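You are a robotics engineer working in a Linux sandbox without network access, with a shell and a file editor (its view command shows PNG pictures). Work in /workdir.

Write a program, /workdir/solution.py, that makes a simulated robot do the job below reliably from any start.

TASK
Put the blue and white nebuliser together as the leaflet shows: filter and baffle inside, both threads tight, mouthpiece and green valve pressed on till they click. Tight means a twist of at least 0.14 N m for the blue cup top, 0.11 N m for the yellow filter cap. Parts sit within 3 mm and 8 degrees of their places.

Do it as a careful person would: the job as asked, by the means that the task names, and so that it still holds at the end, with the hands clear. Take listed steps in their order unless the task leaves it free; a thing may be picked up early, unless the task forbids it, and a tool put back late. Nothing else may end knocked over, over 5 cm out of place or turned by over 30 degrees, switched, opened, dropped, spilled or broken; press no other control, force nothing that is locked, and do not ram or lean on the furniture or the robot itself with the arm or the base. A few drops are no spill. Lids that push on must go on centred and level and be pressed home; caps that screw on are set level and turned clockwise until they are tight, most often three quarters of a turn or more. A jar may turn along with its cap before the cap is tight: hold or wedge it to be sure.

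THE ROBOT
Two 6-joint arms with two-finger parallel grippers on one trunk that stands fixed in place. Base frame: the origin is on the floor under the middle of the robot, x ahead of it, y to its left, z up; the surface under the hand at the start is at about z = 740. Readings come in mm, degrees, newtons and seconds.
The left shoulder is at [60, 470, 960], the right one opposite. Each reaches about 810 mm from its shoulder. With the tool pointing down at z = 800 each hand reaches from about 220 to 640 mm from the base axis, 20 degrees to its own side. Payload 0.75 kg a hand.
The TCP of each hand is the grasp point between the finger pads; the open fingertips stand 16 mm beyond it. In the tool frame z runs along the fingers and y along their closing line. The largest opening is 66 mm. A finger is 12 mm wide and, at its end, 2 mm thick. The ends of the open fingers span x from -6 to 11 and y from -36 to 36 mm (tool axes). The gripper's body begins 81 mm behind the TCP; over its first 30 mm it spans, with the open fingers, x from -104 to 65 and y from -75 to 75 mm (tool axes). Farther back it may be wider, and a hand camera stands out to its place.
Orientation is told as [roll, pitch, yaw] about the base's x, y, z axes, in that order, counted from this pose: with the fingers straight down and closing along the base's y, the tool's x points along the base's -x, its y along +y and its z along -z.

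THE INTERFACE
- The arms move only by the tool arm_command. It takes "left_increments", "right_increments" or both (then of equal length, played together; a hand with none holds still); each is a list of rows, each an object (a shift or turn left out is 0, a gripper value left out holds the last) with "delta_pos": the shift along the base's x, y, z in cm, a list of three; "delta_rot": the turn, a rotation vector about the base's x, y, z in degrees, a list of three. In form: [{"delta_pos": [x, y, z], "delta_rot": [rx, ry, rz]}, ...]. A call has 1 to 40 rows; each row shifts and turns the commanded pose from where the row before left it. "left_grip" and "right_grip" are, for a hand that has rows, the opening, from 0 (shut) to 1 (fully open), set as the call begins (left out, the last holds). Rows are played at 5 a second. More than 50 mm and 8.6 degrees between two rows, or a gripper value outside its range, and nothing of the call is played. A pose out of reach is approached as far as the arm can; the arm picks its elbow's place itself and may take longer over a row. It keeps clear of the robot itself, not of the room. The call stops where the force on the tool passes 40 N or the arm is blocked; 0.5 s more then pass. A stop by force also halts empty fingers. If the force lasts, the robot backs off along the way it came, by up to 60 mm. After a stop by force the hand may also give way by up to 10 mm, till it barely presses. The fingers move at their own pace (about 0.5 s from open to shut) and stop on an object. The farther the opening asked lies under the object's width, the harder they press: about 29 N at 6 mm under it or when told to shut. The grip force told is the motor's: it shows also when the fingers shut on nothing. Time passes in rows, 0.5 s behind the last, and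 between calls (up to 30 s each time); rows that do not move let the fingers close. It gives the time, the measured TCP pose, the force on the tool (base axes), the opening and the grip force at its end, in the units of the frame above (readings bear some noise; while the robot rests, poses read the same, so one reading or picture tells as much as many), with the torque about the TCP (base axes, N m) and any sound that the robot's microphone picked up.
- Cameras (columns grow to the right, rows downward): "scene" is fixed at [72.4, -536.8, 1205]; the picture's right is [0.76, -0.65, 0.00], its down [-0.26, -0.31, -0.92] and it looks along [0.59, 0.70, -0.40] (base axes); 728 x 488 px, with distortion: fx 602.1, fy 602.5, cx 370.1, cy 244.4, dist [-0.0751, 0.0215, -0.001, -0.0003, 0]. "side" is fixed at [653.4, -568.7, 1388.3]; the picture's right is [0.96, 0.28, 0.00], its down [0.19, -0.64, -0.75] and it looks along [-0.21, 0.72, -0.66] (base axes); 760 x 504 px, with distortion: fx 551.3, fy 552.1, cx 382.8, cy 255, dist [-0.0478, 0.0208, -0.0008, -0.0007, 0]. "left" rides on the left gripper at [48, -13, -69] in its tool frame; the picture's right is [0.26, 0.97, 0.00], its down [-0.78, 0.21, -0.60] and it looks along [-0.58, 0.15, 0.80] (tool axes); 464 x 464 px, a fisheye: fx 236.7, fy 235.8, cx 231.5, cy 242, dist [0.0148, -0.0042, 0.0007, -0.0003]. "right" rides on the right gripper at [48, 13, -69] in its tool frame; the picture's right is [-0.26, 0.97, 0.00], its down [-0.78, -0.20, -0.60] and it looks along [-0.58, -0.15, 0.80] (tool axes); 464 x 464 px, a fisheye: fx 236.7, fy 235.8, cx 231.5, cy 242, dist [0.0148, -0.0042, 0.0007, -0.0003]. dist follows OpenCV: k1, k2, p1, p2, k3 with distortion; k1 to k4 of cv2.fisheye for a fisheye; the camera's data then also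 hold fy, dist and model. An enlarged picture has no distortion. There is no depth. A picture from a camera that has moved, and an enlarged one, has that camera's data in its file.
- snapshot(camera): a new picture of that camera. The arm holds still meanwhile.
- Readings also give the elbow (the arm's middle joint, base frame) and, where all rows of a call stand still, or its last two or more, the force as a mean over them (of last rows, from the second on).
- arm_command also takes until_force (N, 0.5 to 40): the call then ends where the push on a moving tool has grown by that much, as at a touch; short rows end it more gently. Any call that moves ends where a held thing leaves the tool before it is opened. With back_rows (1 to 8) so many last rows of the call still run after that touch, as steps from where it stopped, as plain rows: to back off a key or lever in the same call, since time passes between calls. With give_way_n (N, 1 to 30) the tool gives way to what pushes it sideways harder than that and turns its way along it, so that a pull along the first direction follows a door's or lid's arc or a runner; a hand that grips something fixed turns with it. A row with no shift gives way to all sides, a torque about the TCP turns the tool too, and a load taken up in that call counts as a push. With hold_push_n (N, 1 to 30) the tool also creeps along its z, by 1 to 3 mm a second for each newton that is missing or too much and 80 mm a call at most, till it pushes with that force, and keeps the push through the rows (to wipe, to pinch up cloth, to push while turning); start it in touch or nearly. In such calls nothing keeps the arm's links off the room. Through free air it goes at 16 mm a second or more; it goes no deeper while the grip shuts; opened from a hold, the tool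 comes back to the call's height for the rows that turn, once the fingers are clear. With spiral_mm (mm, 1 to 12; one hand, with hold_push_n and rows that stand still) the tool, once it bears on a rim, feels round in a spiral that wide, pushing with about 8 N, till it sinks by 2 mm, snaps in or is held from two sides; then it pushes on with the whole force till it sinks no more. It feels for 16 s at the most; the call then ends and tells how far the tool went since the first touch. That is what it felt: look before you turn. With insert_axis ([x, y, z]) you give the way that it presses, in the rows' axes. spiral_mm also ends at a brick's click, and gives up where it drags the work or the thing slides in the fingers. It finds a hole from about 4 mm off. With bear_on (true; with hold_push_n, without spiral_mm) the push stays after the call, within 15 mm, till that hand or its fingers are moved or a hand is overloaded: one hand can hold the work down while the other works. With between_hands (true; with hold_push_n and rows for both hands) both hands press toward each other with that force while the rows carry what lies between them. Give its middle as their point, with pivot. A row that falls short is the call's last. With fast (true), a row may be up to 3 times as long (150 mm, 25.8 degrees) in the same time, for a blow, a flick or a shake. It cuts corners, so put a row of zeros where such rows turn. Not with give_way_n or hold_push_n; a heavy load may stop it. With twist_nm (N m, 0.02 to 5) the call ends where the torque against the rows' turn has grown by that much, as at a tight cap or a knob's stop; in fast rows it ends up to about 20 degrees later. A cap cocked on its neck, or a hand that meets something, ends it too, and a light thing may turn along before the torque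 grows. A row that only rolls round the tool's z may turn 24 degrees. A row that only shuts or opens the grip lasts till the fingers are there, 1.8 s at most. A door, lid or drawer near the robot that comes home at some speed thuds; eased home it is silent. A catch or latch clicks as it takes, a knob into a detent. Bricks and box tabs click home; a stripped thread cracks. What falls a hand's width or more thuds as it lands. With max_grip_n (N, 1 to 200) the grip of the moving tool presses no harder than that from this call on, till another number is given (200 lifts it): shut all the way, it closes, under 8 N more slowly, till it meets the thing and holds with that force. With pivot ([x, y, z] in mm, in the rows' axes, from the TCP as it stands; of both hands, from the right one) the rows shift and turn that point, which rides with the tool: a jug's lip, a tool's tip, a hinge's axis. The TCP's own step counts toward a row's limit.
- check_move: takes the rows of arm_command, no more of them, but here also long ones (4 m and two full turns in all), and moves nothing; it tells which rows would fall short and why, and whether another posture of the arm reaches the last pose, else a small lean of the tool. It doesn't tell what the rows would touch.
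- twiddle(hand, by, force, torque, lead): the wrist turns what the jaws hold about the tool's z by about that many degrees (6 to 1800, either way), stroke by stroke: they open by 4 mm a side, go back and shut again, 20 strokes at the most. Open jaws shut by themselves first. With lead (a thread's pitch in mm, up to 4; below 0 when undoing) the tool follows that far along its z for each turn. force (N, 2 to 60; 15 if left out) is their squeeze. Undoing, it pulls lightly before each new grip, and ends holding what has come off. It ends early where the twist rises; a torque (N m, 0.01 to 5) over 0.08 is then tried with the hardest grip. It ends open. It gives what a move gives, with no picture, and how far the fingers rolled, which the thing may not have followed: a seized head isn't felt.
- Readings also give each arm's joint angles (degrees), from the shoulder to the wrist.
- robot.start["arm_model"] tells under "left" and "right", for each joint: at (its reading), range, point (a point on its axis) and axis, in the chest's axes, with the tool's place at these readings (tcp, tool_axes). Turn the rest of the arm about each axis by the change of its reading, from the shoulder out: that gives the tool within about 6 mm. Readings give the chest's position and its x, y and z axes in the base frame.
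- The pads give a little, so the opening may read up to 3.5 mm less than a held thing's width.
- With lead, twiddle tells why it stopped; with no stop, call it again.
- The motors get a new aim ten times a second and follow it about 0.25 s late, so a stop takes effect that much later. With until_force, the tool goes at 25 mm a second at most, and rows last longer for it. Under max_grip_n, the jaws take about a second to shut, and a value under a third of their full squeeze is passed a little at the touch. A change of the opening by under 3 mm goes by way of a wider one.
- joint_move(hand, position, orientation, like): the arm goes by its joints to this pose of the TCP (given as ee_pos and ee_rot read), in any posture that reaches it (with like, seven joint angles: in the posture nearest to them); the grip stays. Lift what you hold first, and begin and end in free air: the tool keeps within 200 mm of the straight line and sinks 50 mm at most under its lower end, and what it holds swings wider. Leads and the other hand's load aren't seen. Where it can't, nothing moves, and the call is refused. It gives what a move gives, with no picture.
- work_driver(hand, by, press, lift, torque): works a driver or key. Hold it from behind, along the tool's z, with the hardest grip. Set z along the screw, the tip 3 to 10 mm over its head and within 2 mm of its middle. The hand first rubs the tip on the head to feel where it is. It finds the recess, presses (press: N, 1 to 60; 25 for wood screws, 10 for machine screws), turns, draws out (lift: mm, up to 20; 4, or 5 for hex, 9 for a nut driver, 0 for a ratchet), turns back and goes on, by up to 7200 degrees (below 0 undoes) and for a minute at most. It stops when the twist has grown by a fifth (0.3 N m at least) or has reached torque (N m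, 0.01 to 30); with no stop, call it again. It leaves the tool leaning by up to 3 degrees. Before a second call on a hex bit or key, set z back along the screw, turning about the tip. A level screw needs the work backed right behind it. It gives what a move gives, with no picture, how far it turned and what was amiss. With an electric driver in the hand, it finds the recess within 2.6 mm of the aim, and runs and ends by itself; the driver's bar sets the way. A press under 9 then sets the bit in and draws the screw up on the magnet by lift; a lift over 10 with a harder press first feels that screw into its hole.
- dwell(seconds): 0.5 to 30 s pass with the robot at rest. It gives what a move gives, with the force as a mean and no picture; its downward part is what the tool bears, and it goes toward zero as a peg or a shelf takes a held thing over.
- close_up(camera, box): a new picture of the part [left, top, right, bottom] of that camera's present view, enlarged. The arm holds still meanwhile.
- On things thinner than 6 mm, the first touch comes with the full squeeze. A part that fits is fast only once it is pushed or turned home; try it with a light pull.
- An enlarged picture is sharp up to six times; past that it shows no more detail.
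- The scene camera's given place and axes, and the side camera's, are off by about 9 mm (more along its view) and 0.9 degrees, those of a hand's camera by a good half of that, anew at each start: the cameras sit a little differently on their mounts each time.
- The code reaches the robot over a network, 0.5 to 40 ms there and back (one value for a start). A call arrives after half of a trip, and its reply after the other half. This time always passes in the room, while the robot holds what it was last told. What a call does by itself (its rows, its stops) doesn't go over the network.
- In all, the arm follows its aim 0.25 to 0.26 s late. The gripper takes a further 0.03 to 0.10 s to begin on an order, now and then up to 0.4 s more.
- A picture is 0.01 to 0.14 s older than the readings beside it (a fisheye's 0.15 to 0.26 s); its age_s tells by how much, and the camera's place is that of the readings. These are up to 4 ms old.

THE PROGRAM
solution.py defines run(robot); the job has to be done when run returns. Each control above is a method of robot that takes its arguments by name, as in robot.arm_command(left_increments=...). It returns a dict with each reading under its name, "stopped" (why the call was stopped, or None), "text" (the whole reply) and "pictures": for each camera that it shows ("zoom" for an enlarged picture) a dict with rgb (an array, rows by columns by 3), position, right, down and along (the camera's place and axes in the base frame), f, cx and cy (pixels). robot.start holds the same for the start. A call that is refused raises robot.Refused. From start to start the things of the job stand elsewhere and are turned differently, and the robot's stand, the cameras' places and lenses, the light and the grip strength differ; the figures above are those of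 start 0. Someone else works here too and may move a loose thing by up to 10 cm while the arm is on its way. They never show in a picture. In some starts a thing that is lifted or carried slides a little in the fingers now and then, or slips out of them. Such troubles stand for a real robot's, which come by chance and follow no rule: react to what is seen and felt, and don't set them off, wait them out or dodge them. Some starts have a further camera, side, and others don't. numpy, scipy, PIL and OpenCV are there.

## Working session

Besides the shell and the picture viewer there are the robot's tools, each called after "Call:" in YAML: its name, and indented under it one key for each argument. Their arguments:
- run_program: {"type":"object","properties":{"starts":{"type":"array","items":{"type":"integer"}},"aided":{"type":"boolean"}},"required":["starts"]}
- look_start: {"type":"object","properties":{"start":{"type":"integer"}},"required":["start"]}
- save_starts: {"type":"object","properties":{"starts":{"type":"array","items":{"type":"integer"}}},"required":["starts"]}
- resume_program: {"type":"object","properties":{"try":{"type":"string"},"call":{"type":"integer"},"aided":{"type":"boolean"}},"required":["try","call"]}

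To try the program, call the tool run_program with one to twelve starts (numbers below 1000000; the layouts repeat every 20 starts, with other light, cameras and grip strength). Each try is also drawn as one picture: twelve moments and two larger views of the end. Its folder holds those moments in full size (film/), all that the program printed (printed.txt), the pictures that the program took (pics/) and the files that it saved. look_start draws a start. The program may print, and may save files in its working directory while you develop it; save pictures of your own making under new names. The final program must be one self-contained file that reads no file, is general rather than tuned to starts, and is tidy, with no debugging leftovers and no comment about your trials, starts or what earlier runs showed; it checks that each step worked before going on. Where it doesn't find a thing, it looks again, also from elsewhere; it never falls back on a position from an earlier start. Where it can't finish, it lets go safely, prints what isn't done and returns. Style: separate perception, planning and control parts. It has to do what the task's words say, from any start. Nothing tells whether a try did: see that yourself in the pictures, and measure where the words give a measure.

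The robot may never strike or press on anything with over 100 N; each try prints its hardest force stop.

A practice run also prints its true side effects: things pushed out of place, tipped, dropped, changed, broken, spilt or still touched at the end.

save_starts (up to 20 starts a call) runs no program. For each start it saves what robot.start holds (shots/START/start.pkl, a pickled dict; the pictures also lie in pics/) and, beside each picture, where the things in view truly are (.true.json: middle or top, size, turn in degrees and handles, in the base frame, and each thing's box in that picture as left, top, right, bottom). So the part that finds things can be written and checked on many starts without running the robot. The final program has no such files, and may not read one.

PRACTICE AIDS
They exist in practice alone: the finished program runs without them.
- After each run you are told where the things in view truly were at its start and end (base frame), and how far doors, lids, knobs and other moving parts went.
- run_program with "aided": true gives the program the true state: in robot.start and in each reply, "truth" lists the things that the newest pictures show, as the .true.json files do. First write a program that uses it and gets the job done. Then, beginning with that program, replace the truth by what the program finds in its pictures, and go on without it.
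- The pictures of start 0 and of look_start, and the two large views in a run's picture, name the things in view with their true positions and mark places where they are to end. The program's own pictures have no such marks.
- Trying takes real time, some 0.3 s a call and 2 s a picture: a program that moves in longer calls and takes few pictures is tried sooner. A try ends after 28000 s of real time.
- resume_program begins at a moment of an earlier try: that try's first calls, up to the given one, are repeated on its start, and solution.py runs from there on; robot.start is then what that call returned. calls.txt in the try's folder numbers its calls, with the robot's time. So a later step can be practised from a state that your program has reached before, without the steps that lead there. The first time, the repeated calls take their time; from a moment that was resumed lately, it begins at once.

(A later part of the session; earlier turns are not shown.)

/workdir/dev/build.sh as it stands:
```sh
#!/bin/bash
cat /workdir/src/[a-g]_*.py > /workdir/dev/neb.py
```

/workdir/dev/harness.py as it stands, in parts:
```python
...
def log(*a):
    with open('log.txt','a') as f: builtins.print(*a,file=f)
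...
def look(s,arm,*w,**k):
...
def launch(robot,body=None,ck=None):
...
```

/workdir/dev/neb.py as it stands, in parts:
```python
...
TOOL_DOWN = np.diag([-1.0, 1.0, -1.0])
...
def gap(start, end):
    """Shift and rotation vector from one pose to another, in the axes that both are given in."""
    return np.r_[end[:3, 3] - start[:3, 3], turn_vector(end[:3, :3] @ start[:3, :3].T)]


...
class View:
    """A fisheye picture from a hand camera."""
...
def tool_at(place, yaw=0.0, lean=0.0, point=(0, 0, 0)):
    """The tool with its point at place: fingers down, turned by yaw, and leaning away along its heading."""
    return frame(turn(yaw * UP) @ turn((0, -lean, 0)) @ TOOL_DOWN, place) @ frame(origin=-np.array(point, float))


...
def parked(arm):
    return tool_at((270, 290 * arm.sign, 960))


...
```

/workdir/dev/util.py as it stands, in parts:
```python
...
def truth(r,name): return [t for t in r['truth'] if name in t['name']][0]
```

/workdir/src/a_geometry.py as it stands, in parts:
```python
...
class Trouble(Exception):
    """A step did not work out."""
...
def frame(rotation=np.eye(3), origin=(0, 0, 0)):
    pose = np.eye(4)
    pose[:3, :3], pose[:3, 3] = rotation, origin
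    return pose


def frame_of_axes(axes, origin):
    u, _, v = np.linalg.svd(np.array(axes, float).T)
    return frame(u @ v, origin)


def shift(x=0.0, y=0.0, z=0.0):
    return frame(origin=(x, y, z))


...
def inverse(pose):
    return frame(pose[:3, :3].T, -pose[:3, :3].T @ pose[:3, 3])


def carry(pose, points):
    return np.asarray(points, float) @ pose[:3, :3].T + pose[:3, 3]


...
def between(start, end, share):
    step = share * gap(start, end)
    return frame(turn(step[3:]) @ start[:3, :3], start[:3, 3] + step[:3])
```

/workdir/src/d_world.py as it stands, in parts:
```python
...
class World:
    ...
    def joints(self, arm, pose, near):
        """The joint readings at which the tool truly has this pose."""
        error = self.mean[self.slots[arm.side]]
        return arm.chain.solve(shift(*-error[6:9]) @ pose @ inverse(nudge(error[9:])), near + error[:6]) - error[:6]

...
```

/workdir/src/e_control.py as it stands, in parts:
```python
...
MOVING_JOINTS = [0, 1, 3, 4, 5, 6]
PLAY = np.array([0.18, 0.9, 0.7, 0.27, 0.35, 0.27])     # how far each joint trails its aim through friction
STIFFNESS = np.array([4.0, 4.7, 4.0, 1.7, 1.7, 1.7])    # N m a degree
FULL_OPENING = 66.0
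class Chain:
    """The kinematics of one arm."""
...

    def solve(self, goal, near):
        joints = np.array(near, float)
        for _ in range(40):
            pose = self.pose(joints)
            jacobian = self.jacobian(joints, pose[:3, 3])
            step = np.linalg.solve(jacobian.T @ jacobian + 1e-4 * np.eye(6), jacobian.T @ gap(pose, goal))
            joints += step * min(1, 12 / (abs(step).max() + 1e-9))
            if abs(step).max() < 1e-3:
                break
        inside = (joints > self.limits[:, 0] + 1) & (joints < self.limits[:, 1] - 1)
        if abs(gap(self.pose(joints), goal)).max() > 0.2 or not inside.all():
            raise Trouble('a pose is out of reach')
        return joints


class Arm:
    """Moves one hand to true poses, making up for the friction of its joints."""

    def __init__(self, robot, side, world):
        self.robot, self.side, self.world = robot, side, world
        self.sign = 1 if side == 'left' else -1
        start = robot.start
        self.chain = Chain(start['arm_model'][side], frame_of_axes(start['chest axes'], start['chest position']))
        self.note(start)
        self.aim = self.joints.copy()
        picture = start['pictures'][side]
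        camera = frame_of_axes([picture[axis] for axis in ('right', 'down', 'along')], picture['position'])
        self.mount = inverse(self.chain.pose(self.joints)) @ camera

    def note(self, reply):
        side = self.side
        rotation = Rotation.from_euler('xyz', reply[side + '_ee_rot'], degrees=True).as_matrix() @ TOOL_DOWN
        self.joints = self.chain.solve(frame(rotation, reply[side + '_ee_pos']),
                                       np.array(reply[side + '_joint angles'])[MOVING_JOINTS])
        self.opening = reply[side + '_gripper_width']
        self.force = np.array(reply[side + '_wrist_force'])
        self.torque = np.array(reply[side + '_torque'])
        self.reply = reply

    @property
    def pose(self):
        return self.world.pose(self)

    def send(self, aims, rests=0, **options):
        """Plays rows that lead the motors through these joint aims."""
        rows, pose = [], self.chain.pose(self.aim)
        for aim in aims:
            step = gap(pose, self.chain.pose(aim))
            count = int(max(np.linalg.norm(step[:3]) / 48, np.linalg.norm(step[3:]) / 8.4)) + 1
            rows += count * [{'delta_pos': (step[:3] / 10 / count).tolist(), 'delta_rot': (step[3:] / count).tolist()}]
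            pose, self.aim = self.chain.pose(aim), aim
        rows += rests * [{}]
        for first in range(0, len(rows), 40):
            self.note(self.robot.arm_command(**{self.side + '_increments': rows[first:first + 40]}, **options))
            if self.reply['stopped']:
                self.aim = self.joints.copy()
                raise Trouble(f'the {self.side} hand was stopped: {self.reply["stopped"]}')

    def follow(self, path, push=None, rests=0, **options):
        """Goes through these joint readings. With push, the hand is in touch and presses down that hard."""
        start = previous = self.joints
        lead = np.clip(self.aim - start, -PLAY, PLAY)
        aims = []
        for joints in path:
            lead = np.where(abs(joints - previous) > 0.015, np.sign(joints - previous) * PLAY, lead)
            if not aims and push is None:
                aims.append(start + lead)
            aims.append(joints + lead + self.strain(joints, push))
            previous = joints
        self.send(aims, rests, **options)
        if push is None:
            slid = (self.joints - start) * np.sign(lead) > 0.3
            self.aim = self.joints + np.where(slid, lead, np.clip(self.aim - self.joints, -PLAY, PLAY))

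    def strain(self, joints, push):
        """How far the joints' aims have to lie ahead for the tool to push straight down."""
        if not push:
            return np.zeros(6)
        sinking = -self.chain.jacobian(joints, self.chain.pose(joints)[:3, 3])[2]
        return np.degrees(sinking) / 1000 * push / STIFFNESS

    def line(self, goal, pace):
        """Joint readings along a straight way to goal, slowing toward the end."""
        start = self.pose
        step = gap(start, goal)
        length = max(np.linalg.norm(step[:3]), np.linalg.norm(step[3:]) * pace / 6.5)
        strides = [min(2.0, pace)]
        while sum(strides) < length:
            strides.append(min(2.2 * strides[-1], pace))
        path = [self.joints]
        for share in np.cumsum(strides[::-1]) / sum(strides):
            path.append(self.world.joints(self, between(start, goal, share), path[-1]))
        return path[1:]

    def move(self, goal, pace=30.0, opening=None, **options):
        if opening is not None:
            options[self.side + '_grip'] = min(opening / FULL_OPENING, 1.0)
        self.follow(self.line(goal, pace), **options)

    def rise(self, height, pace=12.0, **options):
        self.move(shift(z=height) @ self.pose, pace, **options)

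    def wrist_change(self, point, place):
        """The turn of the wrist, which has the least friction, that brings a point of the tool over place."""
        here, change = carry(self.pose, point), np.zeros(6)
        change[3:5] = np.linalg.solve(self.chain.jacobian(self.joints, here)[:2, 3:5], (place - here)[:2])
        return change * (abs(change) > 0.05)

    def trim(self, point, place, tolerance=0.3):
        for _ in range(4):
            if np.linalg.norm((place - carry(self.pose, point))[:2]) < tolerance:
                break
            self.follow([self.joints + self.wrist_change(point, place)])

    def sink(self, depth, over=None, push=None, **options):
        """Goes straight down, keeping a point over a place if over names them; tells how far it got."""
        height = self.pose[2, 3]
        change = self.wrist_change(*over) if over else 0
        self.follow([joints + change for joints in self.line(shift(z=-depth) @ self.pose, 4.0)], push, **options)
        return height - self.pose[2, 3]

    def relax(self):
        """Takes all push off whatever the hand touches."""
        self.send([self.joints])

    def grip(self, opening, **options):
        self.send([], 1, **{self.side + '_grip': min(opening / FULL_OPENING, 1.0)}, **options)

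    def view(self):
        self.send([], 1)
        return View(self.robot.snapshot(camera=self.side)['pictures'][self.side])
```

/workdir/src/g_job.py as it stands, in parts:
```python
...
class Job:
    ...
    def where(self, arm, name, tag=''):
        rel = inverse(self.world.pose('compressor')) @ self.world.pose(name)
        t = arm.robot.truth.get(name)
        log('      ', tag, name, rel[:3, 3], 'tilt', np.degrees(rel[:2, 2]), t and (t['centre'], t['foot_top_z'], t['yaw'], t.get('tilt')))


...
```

```bash
cd /workdir; cat runs/014_start3/log.txt | cut -c1-520 | grep -v '^left\|^chest' | head -50
```

```text
  #125 131.2 r 1 [360.6, -50.0, 833.6] [2.0, 0.2, -2.0] F [-1.1, -1.7, 3.9] T [0.18, -0.15, 0.02] w 30.8 32.9  
  #126 197.9 r twiddle [357.7, -55.6, 834.8] [-1.1, 1.5, -104.4] F [1.9, 2.9, 0.0] T [-0.03, 0.04, -0.03] w 65.9 0.1 {'hand': 'right', 'by': 900, 'lead': 2, 'torque': 0.15} ['fingers rolled: 640.0', 'strokes: 5']
t: 197.9
right_ee_pos: [357.7, -55.6, 834.8]
right_ee_rot: [-1.1, 1.5, -104.4]
right_wrist_force: [1.9, 2.9, 0.0]
right_mean force: [2.34, 3.28, -0.23]
right_torque: [-0.03, 0.04, -0.03]
right_gripper_width: 65.9
right_grip_force: 0.1
right_joint angles: [53.7, 38.5, 0.0, 75.8, 1.7, 64.7, 157.3]
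right_elbow: [198.2, -282.0, 1158.1]
fingers rolled: 640.0
strokes: 5
{'name': 'yellow filter cap', 'centre': [361.0, -53.0, 816.0], 'size': [32.0, 32.0, 27.0], 'yaw': -6.0, 'tilt': 0, 'foot_top_z': [803.0, 830.0]}
  #127 242.6 r twiddle [363.2, -49.3, 826.7] [1.2, -0.1, 0.2] F [0.2, 0.8, 0.8] T [-0.08, 0.1, -0.05] w 65.9 0.1 {'hand': 'right', 'by': 900, 'lead': 2, 'torque': 0.15} ['fingers rolled: 125.0', 'strokes: 3', 'stopped: the twist at the wrist rose to the torque asked for']
t: 242.6
right_ee_pos: [363.2, -49.3, 826.7]
right_ee_rot: [1.2, -0.1, 0.2]
right_wrist_force: [0.2, 0.8, 0.8]
right_mean force: [0.34, 0.63, 0.28]
right_torque: [-0.08, 0.1, -0.05]
right_gripper_width: 65.9
right_grip_force: 0.1
right_joint angles: [54.0, 40.7, 0.0, 73.3, 0.7, 65.0, 53.5]
right_elbow: [202.0, -275.0, 1148.9]
fingers rolled: 125.0
strokes: 3
stopped: the twist at the wrist rose to the torque asked for
{'name': 'yellow filter cap', 'centre': [362.0, -52.0, 816.0], 'size': [32.0, 32.0, 27.0], 'yaw': -86.0, 'tilt': 0, 'foot_top_z': [802.0, 829.0]}
  #128 243.4 r 1 [363.2, -49.3, 826.7] [1.2, -0.1, 0.2] F [0.3, 1.5, 0.0] T [-0.08, 0.05, 0.01] w 65.9 0.1  
LOOK #129 right () 0.2s err [ 0.2  0.2 -0.2 -2.2  1.4 -1.7 -0.2  0.   0.2  0.4 -0.1 -0.1  0.   0.   0. ]
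     +compressor sh 0.39 sc 0.94 [363.2  -5.8 740. ] yaw -102.4  TRUE [365.  -2. 740.] yaw -102.0 tilt 0
     -cap        sh 1.00 sc 0.54 [361.8 -56.4 800. ] yaw 3.2 in right [ 2.9 -0.1 25.9] tilt [-1.5 -0.2] TRUE [362. -52. 802.] yaw -86.0 tilt 0
```

```bash
cd /workdir; cat > solution.py <<'EOF'
import sys; sys.path.insert(0,'/workdir/dev')
from harness import *
def body(j):
    arm=j.right; R=arm.robot; arm.note(R.start); arm.aim=arm.joints.copy(); e=np.eye(6)[5]
    arm.grip(0)
    for d in [-2]*2+[-5]*8+[4]*8+[2]*25:
        arm.send([arm.aim+d*e],2)
        log('                                                                                 ',d, arm.reply.get('right_mean torque'), R.truth.get('cap')['yaw'],R.truth.get('compressor')['yaw'])
    j.look(arm)
def run(robot): launch(robot,body,'/workdir/runs/011_start3/ck_cap_on.pkl')
EOF
```

```text
(no output)
```

Call:
resume_program:
  try: "014_start3"
  call: 127
  aided: true

```text
start 3: the program ran to its end; ended at 294 s after 46 calls; force stops 0; side effects: neb filter cap is still touched; picture: runs/015_start3/film.png
truly, at the start (base frame, mm): nebuliser compressor middle [525.0, -7.0, 776.0], turned -87.0 degrees; white air filter middle [505.0, -205.0, 756.0], turned -90.0 degrees; medicine cup middle [591.0, 153.0, 775.0], turned -91.0 degrees; orange baffle middle [509.0, 155.0, 769.0], turned -91.0 degrees; yellow filter cap middle [585.0, -205.0, 757.0], turned -90.0 degrees; blue cup top middle [511.0, 248.0, 764.0], turned -91.0 degrees; white mouthpiece middle [588.0, 246.0, 765.0], turned -91.0 degrees; green valve cap middle [552.0, 202.0, 752.0], turned -91.0 degrees; air filter tray middle [545.0, -205.0, 746.0], turned -90.0 degrees; nebuliser parts tray middle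 [552.0, 202.0, 748.0], turned -91.0 degrees
truly, at the end (base frame, mm): nebuliser compressor middle [364.0, -2.0, 776.0], turned -103.0 degrees; medicine cup middle [591.0, 153.0, 775.0], turned -91.0 degrees; orange baffle middle [509.0, 155.0, 769.0], turned -91.0 degrees; yellow filter cap middle [361.0, -52.0, 816.0], turned -89.0 degrees; blue cup top middle [511.0, 248.0, 764.0], turned -91.0 degrees; white mouthpiece middle [588.0, 246.0, 765.0], turned -91.0 degrees; green valve cap middle [552.0, 202.0, 752.0], turned -91.0 degrees; air filter tray middle [546.0, -206.0, 746.0], turned -90.0 degrees; nebuliser parts tray middle [552.0, 202.0, 748.0], turned -91.0 degrees; nebuliser leaflet middle [822.0, -32.0, 873.0], turned -84.0 degrees
```

```bash
cd /workdir; cat runs/015_start3/log.txt | cut -c1-520 | sed 's/  */ /g' | paste - - | cut -c1-220| head -70
```

```text
 #125 244.1 r 1 [362.8, -49.3, 826.5] [1.2, 0.0, 0.6] F [0.0, -0.2, 1.1] T [0.1, 0.09, -0.02] w 30.8 32.7 {'right_grip': 0.0} 	 #126 245.2 r 3 [362.8, -49.2, 826.5] [1.3, 0.0, 0.7] F [0.0, -1.4, 3.1] T [0.25, 0.06, -0.17
 -2 None -86.0 -102.0	 #127 246.4 r 3 [362.8, -49.2, 826.5] [1.3, -0.1, 2.7] F [-1.3, 0.4, 1.1] T [0.11, 0.01, -0.23] w 30.8 33.3 
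 -2 None -84.0 -102.0	 #128 247.5 r 3 [362.8, -48.9, 826.6] [1.4, -0.2, 7.9] F [0.3, 1.3, 4.1] T [-0.2, -0.04, -0.18] w 30.8 32.7 
 -5 None -79.0 -102.0	 #129 248.7 r 3 [362.6, -48.8, 826.9] [1.5, -0.2, 13.6] F [-1.0, 0.7, 0.5] T [0.02, -0.23, -0.1] w 30.8 32.8 
 -5 None -74.0 -102.0	 #130 249.8 r 3 [362.5, -48.6, 826.9] [1.4, -0.4, 18.6] F [-0.3, 0.3, 0.0] T [0.01, -0.14, -0.16] w 30.8 33.4 
 -5 None -69.0 -102.0	 #131 251.0 r 3 [362.4, -48.4, 827.0] [1.5, -0.4, 24.2] F [0.1, -0.3, 0.7] T [0.01, -0.27, -0.05] w 30.8 32.9 
 -5 None -63.0 -102.0	 #132 252.1 r 3 [362.2, -48.2, 827.1] [1.6, -0.5, 29.2] F [1.5, 1.5, 0.2] T [-0.09, -0.19, -0.03] w 30.8 33.1 
 -5 None -58.0 -102.0	 #133 253.2 r 3 [362.1, -48.1, 827.1] [1.6, -0.6, 34.4] F [0.9, 1.1, -0.5] T [-0.03, -0.16, -0.02] w 30.8 33.3 
 -5 None -53.0 -102.0	 #134 254.4 r 3 [362.0, -47.9, 827.1] [1.6, -0.7, 39.4] F [0.2, 0.5, 0.3] T [-0.01, -0.26, -0.05] w 30.8 33.3 
 -5 None -48.0 -102.0	 #135 255.5 r 3 [361.8, -47.7, 827.2] [1.6, -0.9, 44.4] F [0.1, 1.7, -0.2] T [-0.01, -0.33, 0.0] w 30.8 33.3 
 -5 None -43.0 -102.0	 #136 256.7 r 3 [361.9, -47.8, 827.1] [1.7, -0.7, 41.0] F [0.4, 1.6, -0.2] T [-0.01, -0.07, 0.0] w 30.8 33.2 
 4 None -46.0 -102.0	 #137 257.8 r 3 [362.1, -48.0, 827.1] [1.7, -0.6, 37.0] F [0.1, 0.7, -1.3] T [0.01, -0.09, 0.07] w 30.8 33.0 
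 4 None -50.0 -102.0	 #138 259.0 r 3 [362.2, -48.1, 827.1] [1.7, -0.5, 33.0] F [1.0, 1.8, 0.8] T [0.02, -0.06, 0.11] w 30.8 33.2 
 4 None -54.0 -102.0	 #139 260.1 r 3 [362.3, -48.2, 827.0] [1.7, -0.4, 28.8] F [1.7, 2.7, 0.4] T [0.21, 0.22, 0.04] w 30.8 32.4 
 4 None -59.0 -102.0	 #140 261.3 r 3 [362.3, -48.4, 827.0] [1.6, -0.3, 24.9] F [2.1, 1.6, 1.0] T [0.3, 0.2, 0.06] w 30.8 33.0 
 4 None -63.0 -102.0	 #141 262.4 r 3 [362.4, -48.5, 827.0] [1.6, -0.2, 21.2] F [-0.5, -0.9, 0.2] T [0.43, 0.15, 0.05] w 30.8 33.2 
 4 None -66.0 -102.0	 #142 263.6 r 3 [362.5, -48.7, 826.9] [1.6, -0.1, 17.0] F [-1.1, -1.7, 0.5] T [0.35, 0.16, 0.07] w 30.8 32.8 
 4 None -70.0 -102.0	 #143 264.7 r 3 [362.5, -49.0, 827.0] [1.5, 0.0, 13.2] F [0.0, -1.2, 0.4] T [0.45, 0.1, 0.13] w 30.8 32.5 
 4 None -74.0 -102.0	 #144 265.9 r 3 [362.6, -49.0, 827.0] [1.5, 0.0, 11.6] F [1.9, 0.0, 6.5] T [0.11, 0.25, 0.12] w 30.8 32.9 
 2 None -76.0 -102.0	 #145 267.0 r 3 [362.5, -49.2, 827.0] [1.4, 0.0, 9.3] F [0.0, -1.3, -0.4] T [0.47, 0.11, 0.1] w 30.8 32.8 
 2 None -78.0 -102.0	 #146 268.2 r 3 [362.5, -49.3, 827.0] [1.4, 0.0, 7.7] F [-1.6, -0.9, 0.1] T [0.43, 0.13, 0.2] w 30.8 32.8 
 2 None -79.0 -102.0	 #147 269.3 r 3 [362.6, -49.3, 826.9] [1.3, 0.0, 5.7] F [0.0, -0.9, 3.1] T [0.19, 0.25, 0.18] w 30.8 33.0 
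 2 None -81.0 -102.0	 #148 270.5 r 3 [362.5, -49.4, 827.0] [1.2, 0.0, 3.7] F [-1.9, -2.6, 0.2] T [0.46, 0.1, 0.16] w 30.8 33.1 
 2 None -83.0 -102.0	 #149 271.6 r 3 [362.6, -49.4, 826.9] [1.2, 0.0, 1.8] F [-0.4, -0.1, 3.4] T [0.16, 0.16, 0.19] w 30.8 33.1 
 2 None -85.0 -102.0	 #150 272.8 r 3 [362.6, -49.5, 826.9] [1.2, 0.0, -0.1] F [0.8, 0.4, 1.1] T [0.32, 0.12, 0.18] w 30.8 33.2 
 2 None -87.0 -102.0	 #151 273.9 r 3 [362.6, -49.5, 826.7] [1.1, 0.0, -2.2] F [0.5, -1.2, 3.0] T [0.13, 0.17, 0.22] w 30.8 33.8 
 2 None -89.0 -102.0	 #152 275.1 r 3 [362.7, -49.6, 826.6] [1.0, -0.2, -3.3] F [-0.6, -2.6, 1.5] T [0.17, 0.13, 0.36] w 30.8 33.3 
 2 None -89.0 -102.0	 #153 276.2 r 3 [362.9, -49.7, 826.6] [1.0, -0.2, -5.0] F [0.2, -1.3, 1.0] T [-0.07, 0.07, 0.31] w 30.8 33.0 
 2 None -89.0 -102.0	 #154 277.4 r 3 [363.1, -49.8, 826.6] [1.0, -0.1, -7.1] F [0.0, -0.8, -0.8] T [-0.01, 0.03, 0.29] w 30.8 32.9 
 2 None -89.0 -102.0	 #155 278.5 r 3 [363.3, -49.8, 826.7] [1.0, -0.1, -9.7] F [0.4, 0.0, 0.1] T [-0.05, 0.0, 0.26] w 30.5 32.6 
 2 None -89.0 -102.0	 #156 279.6 r 3 [364.1, -50.1, 826.7] [1.0, -0.2, -12.6] F [0.6, -0.9, 1.0] T [0.12, -0.07, 0.14] w 30.2 33.2 
 2 None -89.0 -102.0	 #157 280.8 r 3 [363.0, -50.6, 826.7] [0.8, 0.0, -14.4] F [-0.8, -2.8, -0.5] T [0.42, -0.09, 0.18] w 30.2 32.5 
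 2 None -89.0 -102.0	 #158 281.9 r 3 [363.1, -50.7, 826.7] [0.7, -0.2, -15.6] F [-1.2, -2.8, -0.2] T [0.29, 0.08, 0.26] w 30.2 33.1 
 2 None -89.0 -102.0	 #159 283.1 r 3 [363.3, -50.8, 826.7] [0.7, -0.1, -17.0] F [-1.6, -3.9, 0.0] T [0.25, -0.02, 0.4] w 30.0 32.6 
 2 None -89.0 -102.0	 #160 284.2 r 3 [363.5, -51.0, 826.7] [0.7, -0.1, -18.3] F [-0.9, -3.2, 0.1] T [0.1, 0.05, 0.47] w 30.0 32.8 
 2 None -89.0 -102.0	 #161 285.4 r 3 [363.7, -51.1, 826.6] [0.7, -0.1, -19.5] F [0.0, -4.7, -0.2] T [0.15, 0.07, 0.56] w 30.0 33.2 
 2 None -89.0 -102.0	 #162 286.5 r 3 [364.0, -51.3, 826.7] [0.6, -0.2, -21.4] F [-1.2, -3.9, -0.2] T [0.17, 0.06, 0.62] w 30.2 33.2 
 2 None -89.0 -102.0	 #163 287.7 r 3 [364.5, -51.7, 826.5] [0.6, -0.2, -23.9] F [-0.7, -4.8, 1.9] T [0.2, 0.0, 0.56] w 30.5 32.8 
 2 None -89.0 -102.0	 #164 288.8 r 3 [364.3, -51.9, 826.6] [0.5, -0.2, -26.4] F [-2.2, -5.0, -0.2] T [0.3, -0.1, 0.48] w 30.8 33.2 
 2 None -89.0 -103.0	 #165 290.0 r 3 [364.4, -52.1, 826.6] [0.5, -0.2, -28.4] F [-0.2, -4.3, 0.7] T [0.13, 0.01, 0.49] w 30.8 32.3 
 2 None -89.0 -103.0	 #166 291.1 r 3 [364.3, -52.6, 826.7] [0.4, -0.2, -30.9] F [-1.2, -3.8, -0.1] T [0.17, 0.01, 0.46] w 30.8 32.7 
 2 None -89.0 -103.0	 #167 292.2 r 3 [364.6, -53.1, 826.6] [0.3, -0.5, -33.4] F [-3.4, -6.2, 0.0] T [0.29, -0.08, 0.34] w 30.8 33.0 
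 2 None -89.0 -103.0	 #168 293.4 r 3 [364.4, -53.0, 827.0] [0.2, -0.5, -35.5] F [-2.3, -5.1, -0.1] T [0.2, -0.11, 0.34] w 30.8 32.6 
 2 None -89.0 -103.0	 #169 294.1 r 1 [364.3, -53.0, 827.0] [0.2, -0.5, -35.6] F [-2.1, -4.7, 0.4] T [0.13, -0.02, 0.32] w 30.8 33.7 
LOOK #170 right () 0.2s err [ 0.2 0.2 -0.2 -2.2 1.4 -1.7 -0.1 0. 0.1 -0. -0.2 0.2 0.1 -0.1 -0.1]	 +compressor sh 0.39 sc 0.93 [363. -5.7 740. ] yaw -102.7 TRUE [364. -2. 740.] yaw -103.0 tilt 0
 -cap sh 0.62 sc 0.12 [364.2 -59.4 800. ] yaw -32.5 in right [ 2.9 -0.1 25.9] tilt [-1.5 -0.2] TRUE [361. -52. 802.] yaw -89.0 tilt 0	
```

```bash
cd /workdir
python3 - <<'EOF'
s=open('/workdir/src/e_control.py').read()
head=s[:s.index('class Arm:')]
head=head.replace('''PLAY = np.array([0.18, 0.9, 0.7, 0.27, 0.35, 0.27])     # how far each joint trails its aim through friction
''','''PLAY = np.array([0.13, 0.88, 0.3, 0.2, 0.25, 0.2])      # how far each joint trails its aim through friction
SAG = np.array([0, -0.85, -1.0, 0, 0.35, 0])            # how far its aim lies off under the arm's weight
RUN_UP = np.array([0.4, 0.5, 0.6, 0, -1.1, 0])          # a short way down, on which each of these joints slides
''')
arm='''class Arm:
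    """Moves one hand to true poses, making up for the friction of its joints."""

    def __init__(self, robot, side, world):
        self.robot, self.side, self.world = robot, side, world
        self.sign = 1 if side == 'left' else -1
        start = robot.start
        self.chain = Chain(start['arm_model'][side], frame_of_axes(start['chest axes'], start['chest position']))
        self.note(start)
        self.sag = SAG.copy()
        self.lose_aim()
        picture = start['pictures'][side]
        camera = frame_of_axes([picture[axis] for axis in ('right', 'down', 'along')], picture['position'])
        self.mount = inverse(self.chain.pose(self.joints)) @ camera

    def note(self, reply):
        side = self.side
        rotation = Rotation.from_euler('xyz', reply[side + '_ee_rot'], degrees=True).as_matrix() @ TOOL_DOWN
        self.joints = self.chain.nearest(frame(rotation, reply[side + '_ee_pos']),
                                         np.array(reply[side + '_joint angles'])[MOVING_JOINTS])
        self.opening = reply[side + '_gripper_width']
        self.force = np.array(reply[side + '_wrist_force'])
        self.torque = np.array(reply[side + '_torque'])
        self.reply = reply

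    @property
    def pose(self):
        return self.world.pose(self)

    def lose_aim(self):
        """Notes that the robot has set the motors' aim by itself."""
        self.aim, self.aim_known = self.joints + self.sag, False

    def renew_aim(self):
        """In free air, gives the motors an aim that is known exactly."""
        self.aim = self.joints + self.sag
        pose = self.chain.pose(self.aim)
        angles = Rotation.from_matrix(pose[:3, :3] @ TOOL_DOWN).as_euler('xyz', degrees=True)
        self.note(self.robot.joint_move(hand=self.side, position=pose[:3, 3].tolist(), orientation=angles.tolist(),
                                        like=np.insert(self.aim, 2, 0).tolist()))
        self.aim_known = True

    def send(self, aims, rests=0, **options):
        """Plays rows that lead the motors through these joint aims."""
        rows, pose = [], self.chain.pose(self.aim)
        for aim in aims:
            step = gap(pose, self.chain.pose(aim))
            count = int(max(np.linalg.norm(step[:3]) / 48, np.linalg.norm(step[3:]) / 8.4)) + 1
            rows += count * [{'delta_pos': (step[:3] / 10 / count).tolist(), 'delta_rot': (step[3:] / count).tolist()}]
            pose, self.aim = self.chain.pose(aim), aim
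        rows += rests * [{}]
        for first in range(0, len(rows), 40):
            self.note(self.robot.arm_command(**{self.side + '_increments': rows[first:first + 40]}, **options))
            if self.reply['stopped']:
                self.lose_aim()
                raise Trouble(f'the {self.side} hand was stopped: {self.reply["stopped"]}')

    def follow(self, path, push=None, rests=0, **options):
        """Goes through these joint readings. With push, the hand may be in touch and presses down that hard."""
        previous, run, aims = self.joints, np.zeros(6), []
        lead = np.clip(self.aim - self.sag - previous, -PLAY, PLAY)
        moving = abs(np.array(path) - previous).max(0) > 0.12
        for joints in path:
            step = joints - previous
            before, lead = lead, np.where(moving & (abs(step) > 0.01), np.sign(step) * PLAY, lead)
            run = np.where(run * step < 0, step, run + step)
            if (abs(lead - before) > 0.8 * PLAY).any() and not push:
                aims.append(previous + self.sag + lead)
            aims.append(joints + self.sag + lead + self.strain(joints, push))
            previous = joints
        self.send(aims, rests, **options)
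        if push is None:
            self.sag = np.where(abs(run) > 0.35, self.aim - self.joints - lead, self.sag)

    def strain(self, joints, push):
        """How far the joints' aims have to lie ahead for the tool to push straight down."""
        if not push:
            return np.zeros(6)
        sinking = -self.chain.jacobian(joints, self.chain.pose(joints)[:3, 3])[2]
        return np.degrees(sinking) / 1000 * push / STIFFNESS

    def line(self, goal, pace):
        """Joint readings along a straight way to goal, slowing toward the end."""
        start = self.pose
        step = gap(start, goal)
        length = max(np.linalg.norm(step[:3]), np.linalg.norm(step[3:]) * pace / 6.5)
        strides = [min(2.0, pace)]
        while sum(strides) < length:
            strides.append(min(2.2 * strides[-1], pace))
        path = [self.joints]
        for share in np.cumsum(strides[::-1]) / sum(strides):
            path.append(self.world.joints(self, between(start, goal, share), path[-1]))
        return path[1:]

    def move(self, goal, pace=30.0, opening=None, **options):
        if opening is not None:
            options[self.side + '_grip'] = min(opening / FULL_OPENING, 1.0)
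        self.follow(self.line(goal, pace), **options)

    def rise(self, height, pace=12.0, **options):
        self.move(shift(z=height) @ self.pose, pace, **options)

    def settle(self, goal, point, tolerance=0.5, tries=8):
        """Brings a point of the tool to where it is at the pose goal.

        The joints stick and slip on small steps, so every try backs off and takes the same short run-up.
        """
        place, used = carry(goal, point), RUN_UP != 0
        for _ in range(tries):
            pose = self.pose
            here = carry(pose, point)
            jacobian = self.chain.jacobian(self.joints, here)
            wanted = self.joints.copy()
            wanted[used] += np.linalg.solve(np.vstack([jacobian[:3], jacobian[3:, 4] @ jacobian[3:]])[:, used],
                                            np.r_[place - here, jacobian[3:, 4] @ gap(pose, goal)[3:]])
            self.follow([wanted - share * RUN_UP for share in (1, 0.65, 0.3, 0.08, 0)])
            miss = place - carry(self.pose, point)
            log('         settle miss', miss, 'turn', gap(self.pose, goal)[3:], 'sag', np.round(self.sag, 2).tolist())
            if np.linalg.norm(miss * (1, 1, 0.5)) < tolerance:
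                break

    def sink(self, depth, push=0.0, **options):
        """Goes straight down, where it may touch something; tells how far it got."""
        height = self.pose[2, 3]
        self.follow(self.line(shift(z=-depth) @ self.pose, 3.0), push, **options)
        return height - self.pose[2, 3]

    def relax(self):
        """Takes all push off whatever the hand touches."""
        self.send([self.joints + self.sag])

    def grip(self, opening, **options):
        self.send([], 1, **{self.side + '_grip': min(opening / FULL_OPENING, 1.0)}, **options)

    def view(self):
        self.send([], 1)
        return View(self.robot.snapshot(camera=self.side)['pictures'][self.side])


'''
head=head.replace('''    def solve(self, goal, near):
        joints = np.array(near, float)''','''    def nearest(self, goal, near):
        joints = np.array(near, float)''').replace('''                break
        inside =''','''                break
        return joints

    def solve(self, goal, near):
        joints = self.nearest(goal, near)
        inside =''')
open('/workdir/src/e_control.py','w').write(head+arm)
EOF
sh dev/build.sh
cat > solution.py <<'EOF'
import sys; sys.path.insert(0,'/workdir/dev')
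from harness import *
def body(j):
    rng=np.random.default_rng(0); P=(0,0,30)
    for arm in (j.left,j.right):
        s=arm.sign; arm.renew_aim(); log(arm.reply['text'][:200])
        arm.move(tool_at((340,45*s,900))); log(arm.sag)
        for d in (-170,170):
            arm.send([arm.aim+np.eye(6)[5]*d*k/24 for k in range(1,25)]); log(arm.joints)
        for c in ((340,45*s,860),(500,240*s,850),(590,200*s,850)):
            for i in range(3):
                g=tool_at(c+rng.uniform(-10,10,3)); arm.move(shift(z=30)@g); arm.move(shift(z=7)@g,6); log('MOVE miss',gap(arm.pose,shift(z=7)@g))
                arm.settle(g,P,0.01,4)
                p=carry(arm.pose,P); arm.sink(10); log('SINK',carry(arm.pose,P)-p)
                p=carry(arm.pose,P); arm.rise(15,5); log('RISE',carry(arm.pose,P)-p)
        arm.move(parked(arm))
def run(robot): launch(robot,body)
EOF
```

```text
(no output)
```

Call:
run_program:
  starts: [3]
  aided: true

```text
start 3: the program ran to its end; ended at 130 s after 68 calls; force stops 0; side effects: none; picture: runs/016_start3/film.png
truly, at the start (base frame, mm): nebuliser compressor middle [525.0, -7.0, 776.0], turned -87.0 degrees; white air filter middle [505.0, -205.0, 756.0], turned -90.0 degrees; medicine cup middle [591.0, 153.0, 775.0], turned -91.0 degrees; orange baffle middle [509.0, 155.0, 769.0], turned -91.0 degrees; yellow filter cap middle [585.0, -205.0, 757.0], turned -90.0 degrees; blue cup top middle [511.0, 248.0, 764.0], turned -91.0 degrees; white mouthpiece middle [588.0, 246.0, 765.0], turned -91.0 degrees; green valve cap middle [552.0, 202.0, 752.0], turned -91.0 degrees; air filter tray middle [545.0, -205.0, 746.0], turned -90.0 degrees; nebuliser parts tray middle [552.0, 202.0, 748.0],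 turned -91.0 degrees
truly, at the end (base frame, mm): nebuliser compressor middle [525.0, -7.0, 776.0], turned -87.0 degrees; white air filter middle [505.0, -205.0, 756.0], turned -90.0 degrees; medicine cup middle [591.0, 153.0, 775.0], turned -91.0 degrees; orange baffle middle [509.0, 155.0, 769.0], turned -91.0 degrees; yellow filter cap middle [585.0, -205.0, 757.0], turned -90.0 degrees; blue cup top middle [511.0, 248.0, 764.0], turned -91.0 degrees; white mouthpiece middle [588.0, 246.0, 765.0], turned -91.0 degrees; green valve cap middle [552.0, 202.0, 752.0], turned -91.0 degrees; nebuliser parts tray middle [552.0, 202.0, 748.0], turned -91.0 degrees; air filter tray middle [545.0, -205.0, 746.0], turned -90.0 degrees; nebuliser leaflet middle [822.0, -32.0, 873.0], turned -84.0 degrees; face cream jar lid middle [935.0, 465.0, 782.0], turned -100.0 degrees; face cream jar middle [935.0, 465.0, 762.0], turned -100.0 degrees
  File "/workdir/dev/neb.py", line 833, in line
    path.append(self.world.joints(self, between(start, goal, share), path[-1]))
                ~~~~~~~~~~~~~~~~~^^^^^^^^^^^^^^^^^^^^^^^^^^^^^^^^^^^^^^^^^^^^^
  File "/workdir/dev/neb.py", line 576, in joints
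    return arm.chain.solve(shift(*-error[6:9]) @ pose @ inverse(nudge(error[9:])), near + error[:6]) - error[:6]
           ~~~~~~~~~~~~~~~^^^^^^^^^^^^^^^^^^^^^^^^^^^^^^^^^^^^^^^^^^^^^^^^^^^^^^^^^^^^^^^^^^^^^^^^^^
  File "/workdir/dev/neb.py", line 738, in solve
    raise Trouble('a pose is out of reach')
neb.Trouble: a pose is out of reach
```

```bash
cd /workdir; head -12 runs/016_start3/log.txt | cut -c1-200; grep -v '^  #' runs/016_start3/log.txt | cut -c1-150
```

```text
  #1 0.8 l joint_move [355.3, 219.0, 1008.5] [0.4, 0.5, -0.1] F [-0.4, 0.1, -0.7] T [-0.06, -0.07, 0.02] w 65.9 0.1 {'hand': 'left', 'position': [357.12983295823375, 217.61520147226983, 1019.362740578
t: 0.8
left_ee_pos: [355.3, 219.0, 1008.5]
left_ee_rot: [0.4, 0.5, -0.1]
left_wrist_force: [-0.4, 0.1, -0.7]
left_torque: [-0.06, -0.07, 0.02]
left_gripper_width: 65.9
left_grip_force: 0.1
left_joint 
  #2 3.8 l 12 [341.2, 44.3, 898.8] [0.2, 0.1, 0.0] F [-1.7, 2.8, -0.9] T [-0.08, -0.04, 0.02] w 65.9 0.2  
[ 0.1 -1.3 -0.4  0.   0.3  0.1]
  #3 9.1 l 24 [340.6, 43.9, 898.7] [-0.3, -0.2, -169.6] F [-1.3, 0.7, 0.3] T [0.02, 0.04, 0.04] w 65.9 0.0  
t: 0.8
left_ee_pos: [355.3, 219.0, 1008.5]
left_ee_rot: [0.4, 0.5, -0.1]
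left_wrist_force: [-0.4, 0.1, -0.7]
left_torque: [-0.06, -0.07, 0.02]
left_gripper_width: 65.9
left_grip_force: 0.1
left_joint 
[ 0.1 -1.3 -0.4  0.   0.3  0.1]
[  56.6   35.    69.2    0.    76.2 -113. ]
[56.7 35.  69.  -0.2 76.4 56.8]
MOVE miss [ 0.9  0.9 -1.   0.1 -0.2 -0. ]
         settle miss [-0.2  0.   0.1] turn [ 0.1 -0.2 -0.1] sag [0.07, -1.27, -0.27, 0.0, -0.21, 0.05]
         settle miss [-0.7 -0.7  0.3] turn [ 0.4 -0.1 -0. ] sag [0.22, -1.04, -0.77, 0.0, 0.33, 0.05]
         settle miss [ 0.1  0.  -0.4] turn [ 0.1 -0.3  0.1] sag [0.2, -1.07, -0.62, 0.0, 0.14, 0.05]
         settle miss [1.  0.1 0.1] turn [-0.  -0.3  0.1] sag [0.08, -1.12, -0.56, 0.0, -0.04, 0.05]
SINK [ 0.3 -0.3 -9.2]
RISE [-1.6 -0.8 15.1]
MOVE miss [-0.3  0.5  0.3 -0.2  0.   0.1]
         settle miss [ 0.2 -0.3  0.2] turn [0.2 0.2 0.6] sag [0.1, -1.04, -0.69, 0.0, 0.08, -0.16]
         settle miss [-0.2  0.7  0.9] turn [0.  0.  0.6] sag [0.1, -1.23, -0.53, 0.0, 0.11, -0.16]
         settle miss [ 0.7 -0.3 -0.4] turn [-0.  -0.1  0.5] sag [0.1, -1.11, -0.64, 0.0, 0.05, -0.16]
         settle miss [0.3 0.2 0.4] turn [0.2 0.1 0.4] sag [0.03, -0.97, -0.97, 0.0, 0.46, -0.16]
SINK [  0.1  -0.1 -10.2]
RISE [-0.5  0.3 16.1]
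MOVE miss [-0.8  0.8 -0.5 -0.2  0.1 -0.5]
         settle miss [-0.2  0.6 -0.1] turn [ 0.1  0.4 -0.6] sag [0.12, -1.16, -0.61, 0.0, 0.29, 0.01]
         settle miss [-0.4 -0.7 -0.4] turn [-0.3  0.2 -0.6] sag [0.17, -1.17, -0.5, 0.0, 0.05, 0.01]
         settle miss [ 1.1 -0.2  1.1] turn [-0.1  0.2 -0.6] sag [0.12, -1.08, -0.88, 0.0, 0.36, 0.01]
         settle miss [-1.3  0.5 -1. ] turn [-0.1  0.2 -0.7] sag [0.21, -1.22, -0.43, 0.0, 0.07, 0.01]
SINK [-1.   0.7 -9.6]
RISE [-1.1  1.1 16.4]
MOVE miss [-1.6 -1.2 -0.3 -0.2  0.   0.2]
         settle miss [-0.6 -2.7 -0.4] turn [0.  0.4 0.2] sag [0.34, -1.02, -0.76, -0.24, 0.43, 0.11]
         settle miss [ 0.  -0.1  0.3] turn [-0.2  0.   0.4] sag [0.35, -1.1, -0.66, -0.24, 0.33, 0.11]
         settle miss [ 0.5 -0.3 -0.2] turn [-0.2  0.   0.5] sag [0.36, -1.04, -0.72, -0.24, 0.25, 0.11]
         settle miss [-0.7 -0.5 -1.1] turn [-0.2  0.1  0.6] sag [0.42, -1.01, -0.54, -0.24, 0.03, 0.11]
SINK [ -1.1  -0.2 -10.8]
RISE [-0.6  0.4 14.4]
MOVE miss [-0.2  1.3  0.6 -0.   0.3 -0.4]
         settle miss [ 0.9 -0.4  0.5] turn [-0.2 -0.1 -0.6] sag [0.35, -1.19, -0.63, -0.24, -0.06, -0.02]
         settle miss [0.1 0.9 0.6] turn [-0.1  0.3 -0.5] sag [0.21, -1.14, -0.85, -0.24, 0.32, -0.02]
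         settle miss [ 0.1 -0.8 -0.6] turn [-0.3 -0.  -0.6] sag [0.26, -1.11, -0.78, -0.24, 0.07, -0.02]
         settle miss [-1.   1.  -1.1] turn [-0.2  0.5 -0.5] sag [0.15, -1.02, -0.71, -0.24, 0.25, -0.02]
SINK [ 0.1 -0.5 -9.2]
RISE [-1.  1. 14.]
MOVE miss [ 1.9 -1.3  1.2 -0.  -0.4  0.1]
         settle miss [-0.7  0.6  0.3] turn [ 0.2 -0.  -0. ] sag [0.2, -0.94, -0.9, 0.05, 0.42, 0.05]
         settle miss [ 0.3 -1.1  0.2] turn [ 0.  -0.4 -0.1] sag [0.3, -1.07, -0.71, 0.05, 0.01, 0.05]
         settle miss [-0.2  0.2  0. ] turn [ 0.1 -0.1  0.1] sag [0.27, -1.16, -0.55, 0.05, -0.1, 0.05]
         settle miss [ 0.4 -0.4  0.5] turn [0.1 0.  0. ] sag [0.27, -1.08, -0.82, 0.05, 0.12, 0.05]
SINK [ 0.3 -0.7 -9. ]
RISE [ 0.1 -0.7 16.4]
MOVE miss [-0.5  0.4 -0.2  0.1 -0.2  0.2]
         settle miss [ 0.3 -0.9  3.7] turn [-0.  -0.3  0.1] sag [0.32, -0.84, -2.14, 0.05, 0.8, 0.05]
         settle miss [0.7 0.7 0.6] turn [ 0.1 -0.1 -0. ] sag [0.23, -0.77, -2.4, 0.05, 0.94, 0.05]
         settle miss [0.2 0.  0.9] turn [ 0.1 -0.   0.1] sag [0.2, -0.59, -2.92, 0.05, 1.33, 0.05]
         settle miss [ 2.2 -1.2  5.4] turn [-0.2 -0.4  0. ] sag [0.17, -0.34, -4.44, 0.05, 2.15, 0.05]
SINK [ 2.1 -1.3 -3.4]
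RISE [ 3.1 -1.3 28.6]
MOVE miss [ 1.5  0.4  2.9 -0.1 -0.6  0. ]
         settle miss [ 1.3 -0.3  4.8] turn [-0.2 -0.8  0. ] sag [0.14, -0.71, -1.99, 0.05, 0.53, 0.05]
         settle miss [ 0.6 -1.3  2.3] turn [ 0.1 -0.2 -0.1] sag [0.23, -0.5, -2.84, 0.05, 1.04, 0.05]
         settle miss [ 1.1 -1.2  2.1] turn [ 0.1 -0.2  0.1] sag [0.29, -0.1, -4.05, 0.05, 1.7, 0.05]
         settle miss [-1.4  0.1 -2.4] turn [0.2 0.1 0.2] sag [0.32, -0.34, -3.12, 0.05, 1.2, 0.05]
SINK [ 0.5 -0.8 -9.1]
RISE [ 0.6 -0.2 17.4]
Traceback (most recent call last):
  File "/workdir/dev/harness.py", line 64, in launch
    body(job) if body else job.run()
    ~~~~^^^^^
  File "solution.py", line 12, in body
    g=tool_at(c+rng.uniform(-10,10,3)); arm.move(shift(z=30)@g); arm.move(shift(z=7)@g,6); log('MOVE miss',gap(arm.pose,shift(z=7)@g))
                                        ~~~~~~~~^^^^^^^^^^^^^^^
  File "/workdir/dev/neb.py", line 839, in move
    self.follow(self.line(goal, pace), **options)
                ~~~~~~~~~^^^^^^^^^^^^
  File "/workdir/dev/neb.py", line 833, in line
    path.append(self.world.joints(self, between(start, goal, share), path[-1]))
                ~~~~~~~~~~~~~~~~~^^^^^^^^^^^^^^^^^^^^^^^^^^^^^^^^^^^^^^^^^^^^^
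  File "/workdir/dev/neb.py", line 576, in joints
    return arm.chain.solve(shift(*-error[6:9]) @ pose @ inverse(nudge(error[9:])), near + error[:6]) - error[:6]
           ~~~~~~~~~~~~~~~^^^^^^^^^^^^^^^^^^^^^^^^^^^^^^^^^^^^^^^^^^^^^^^^^^^^^^^^^^^^^^^^^^^^^^^^^^
  File "/workdir/dev/neb.py", line 738, in solve
    raise Trouble('a pose is out of reach')
neb.Trouble: a pose is out of reach
```

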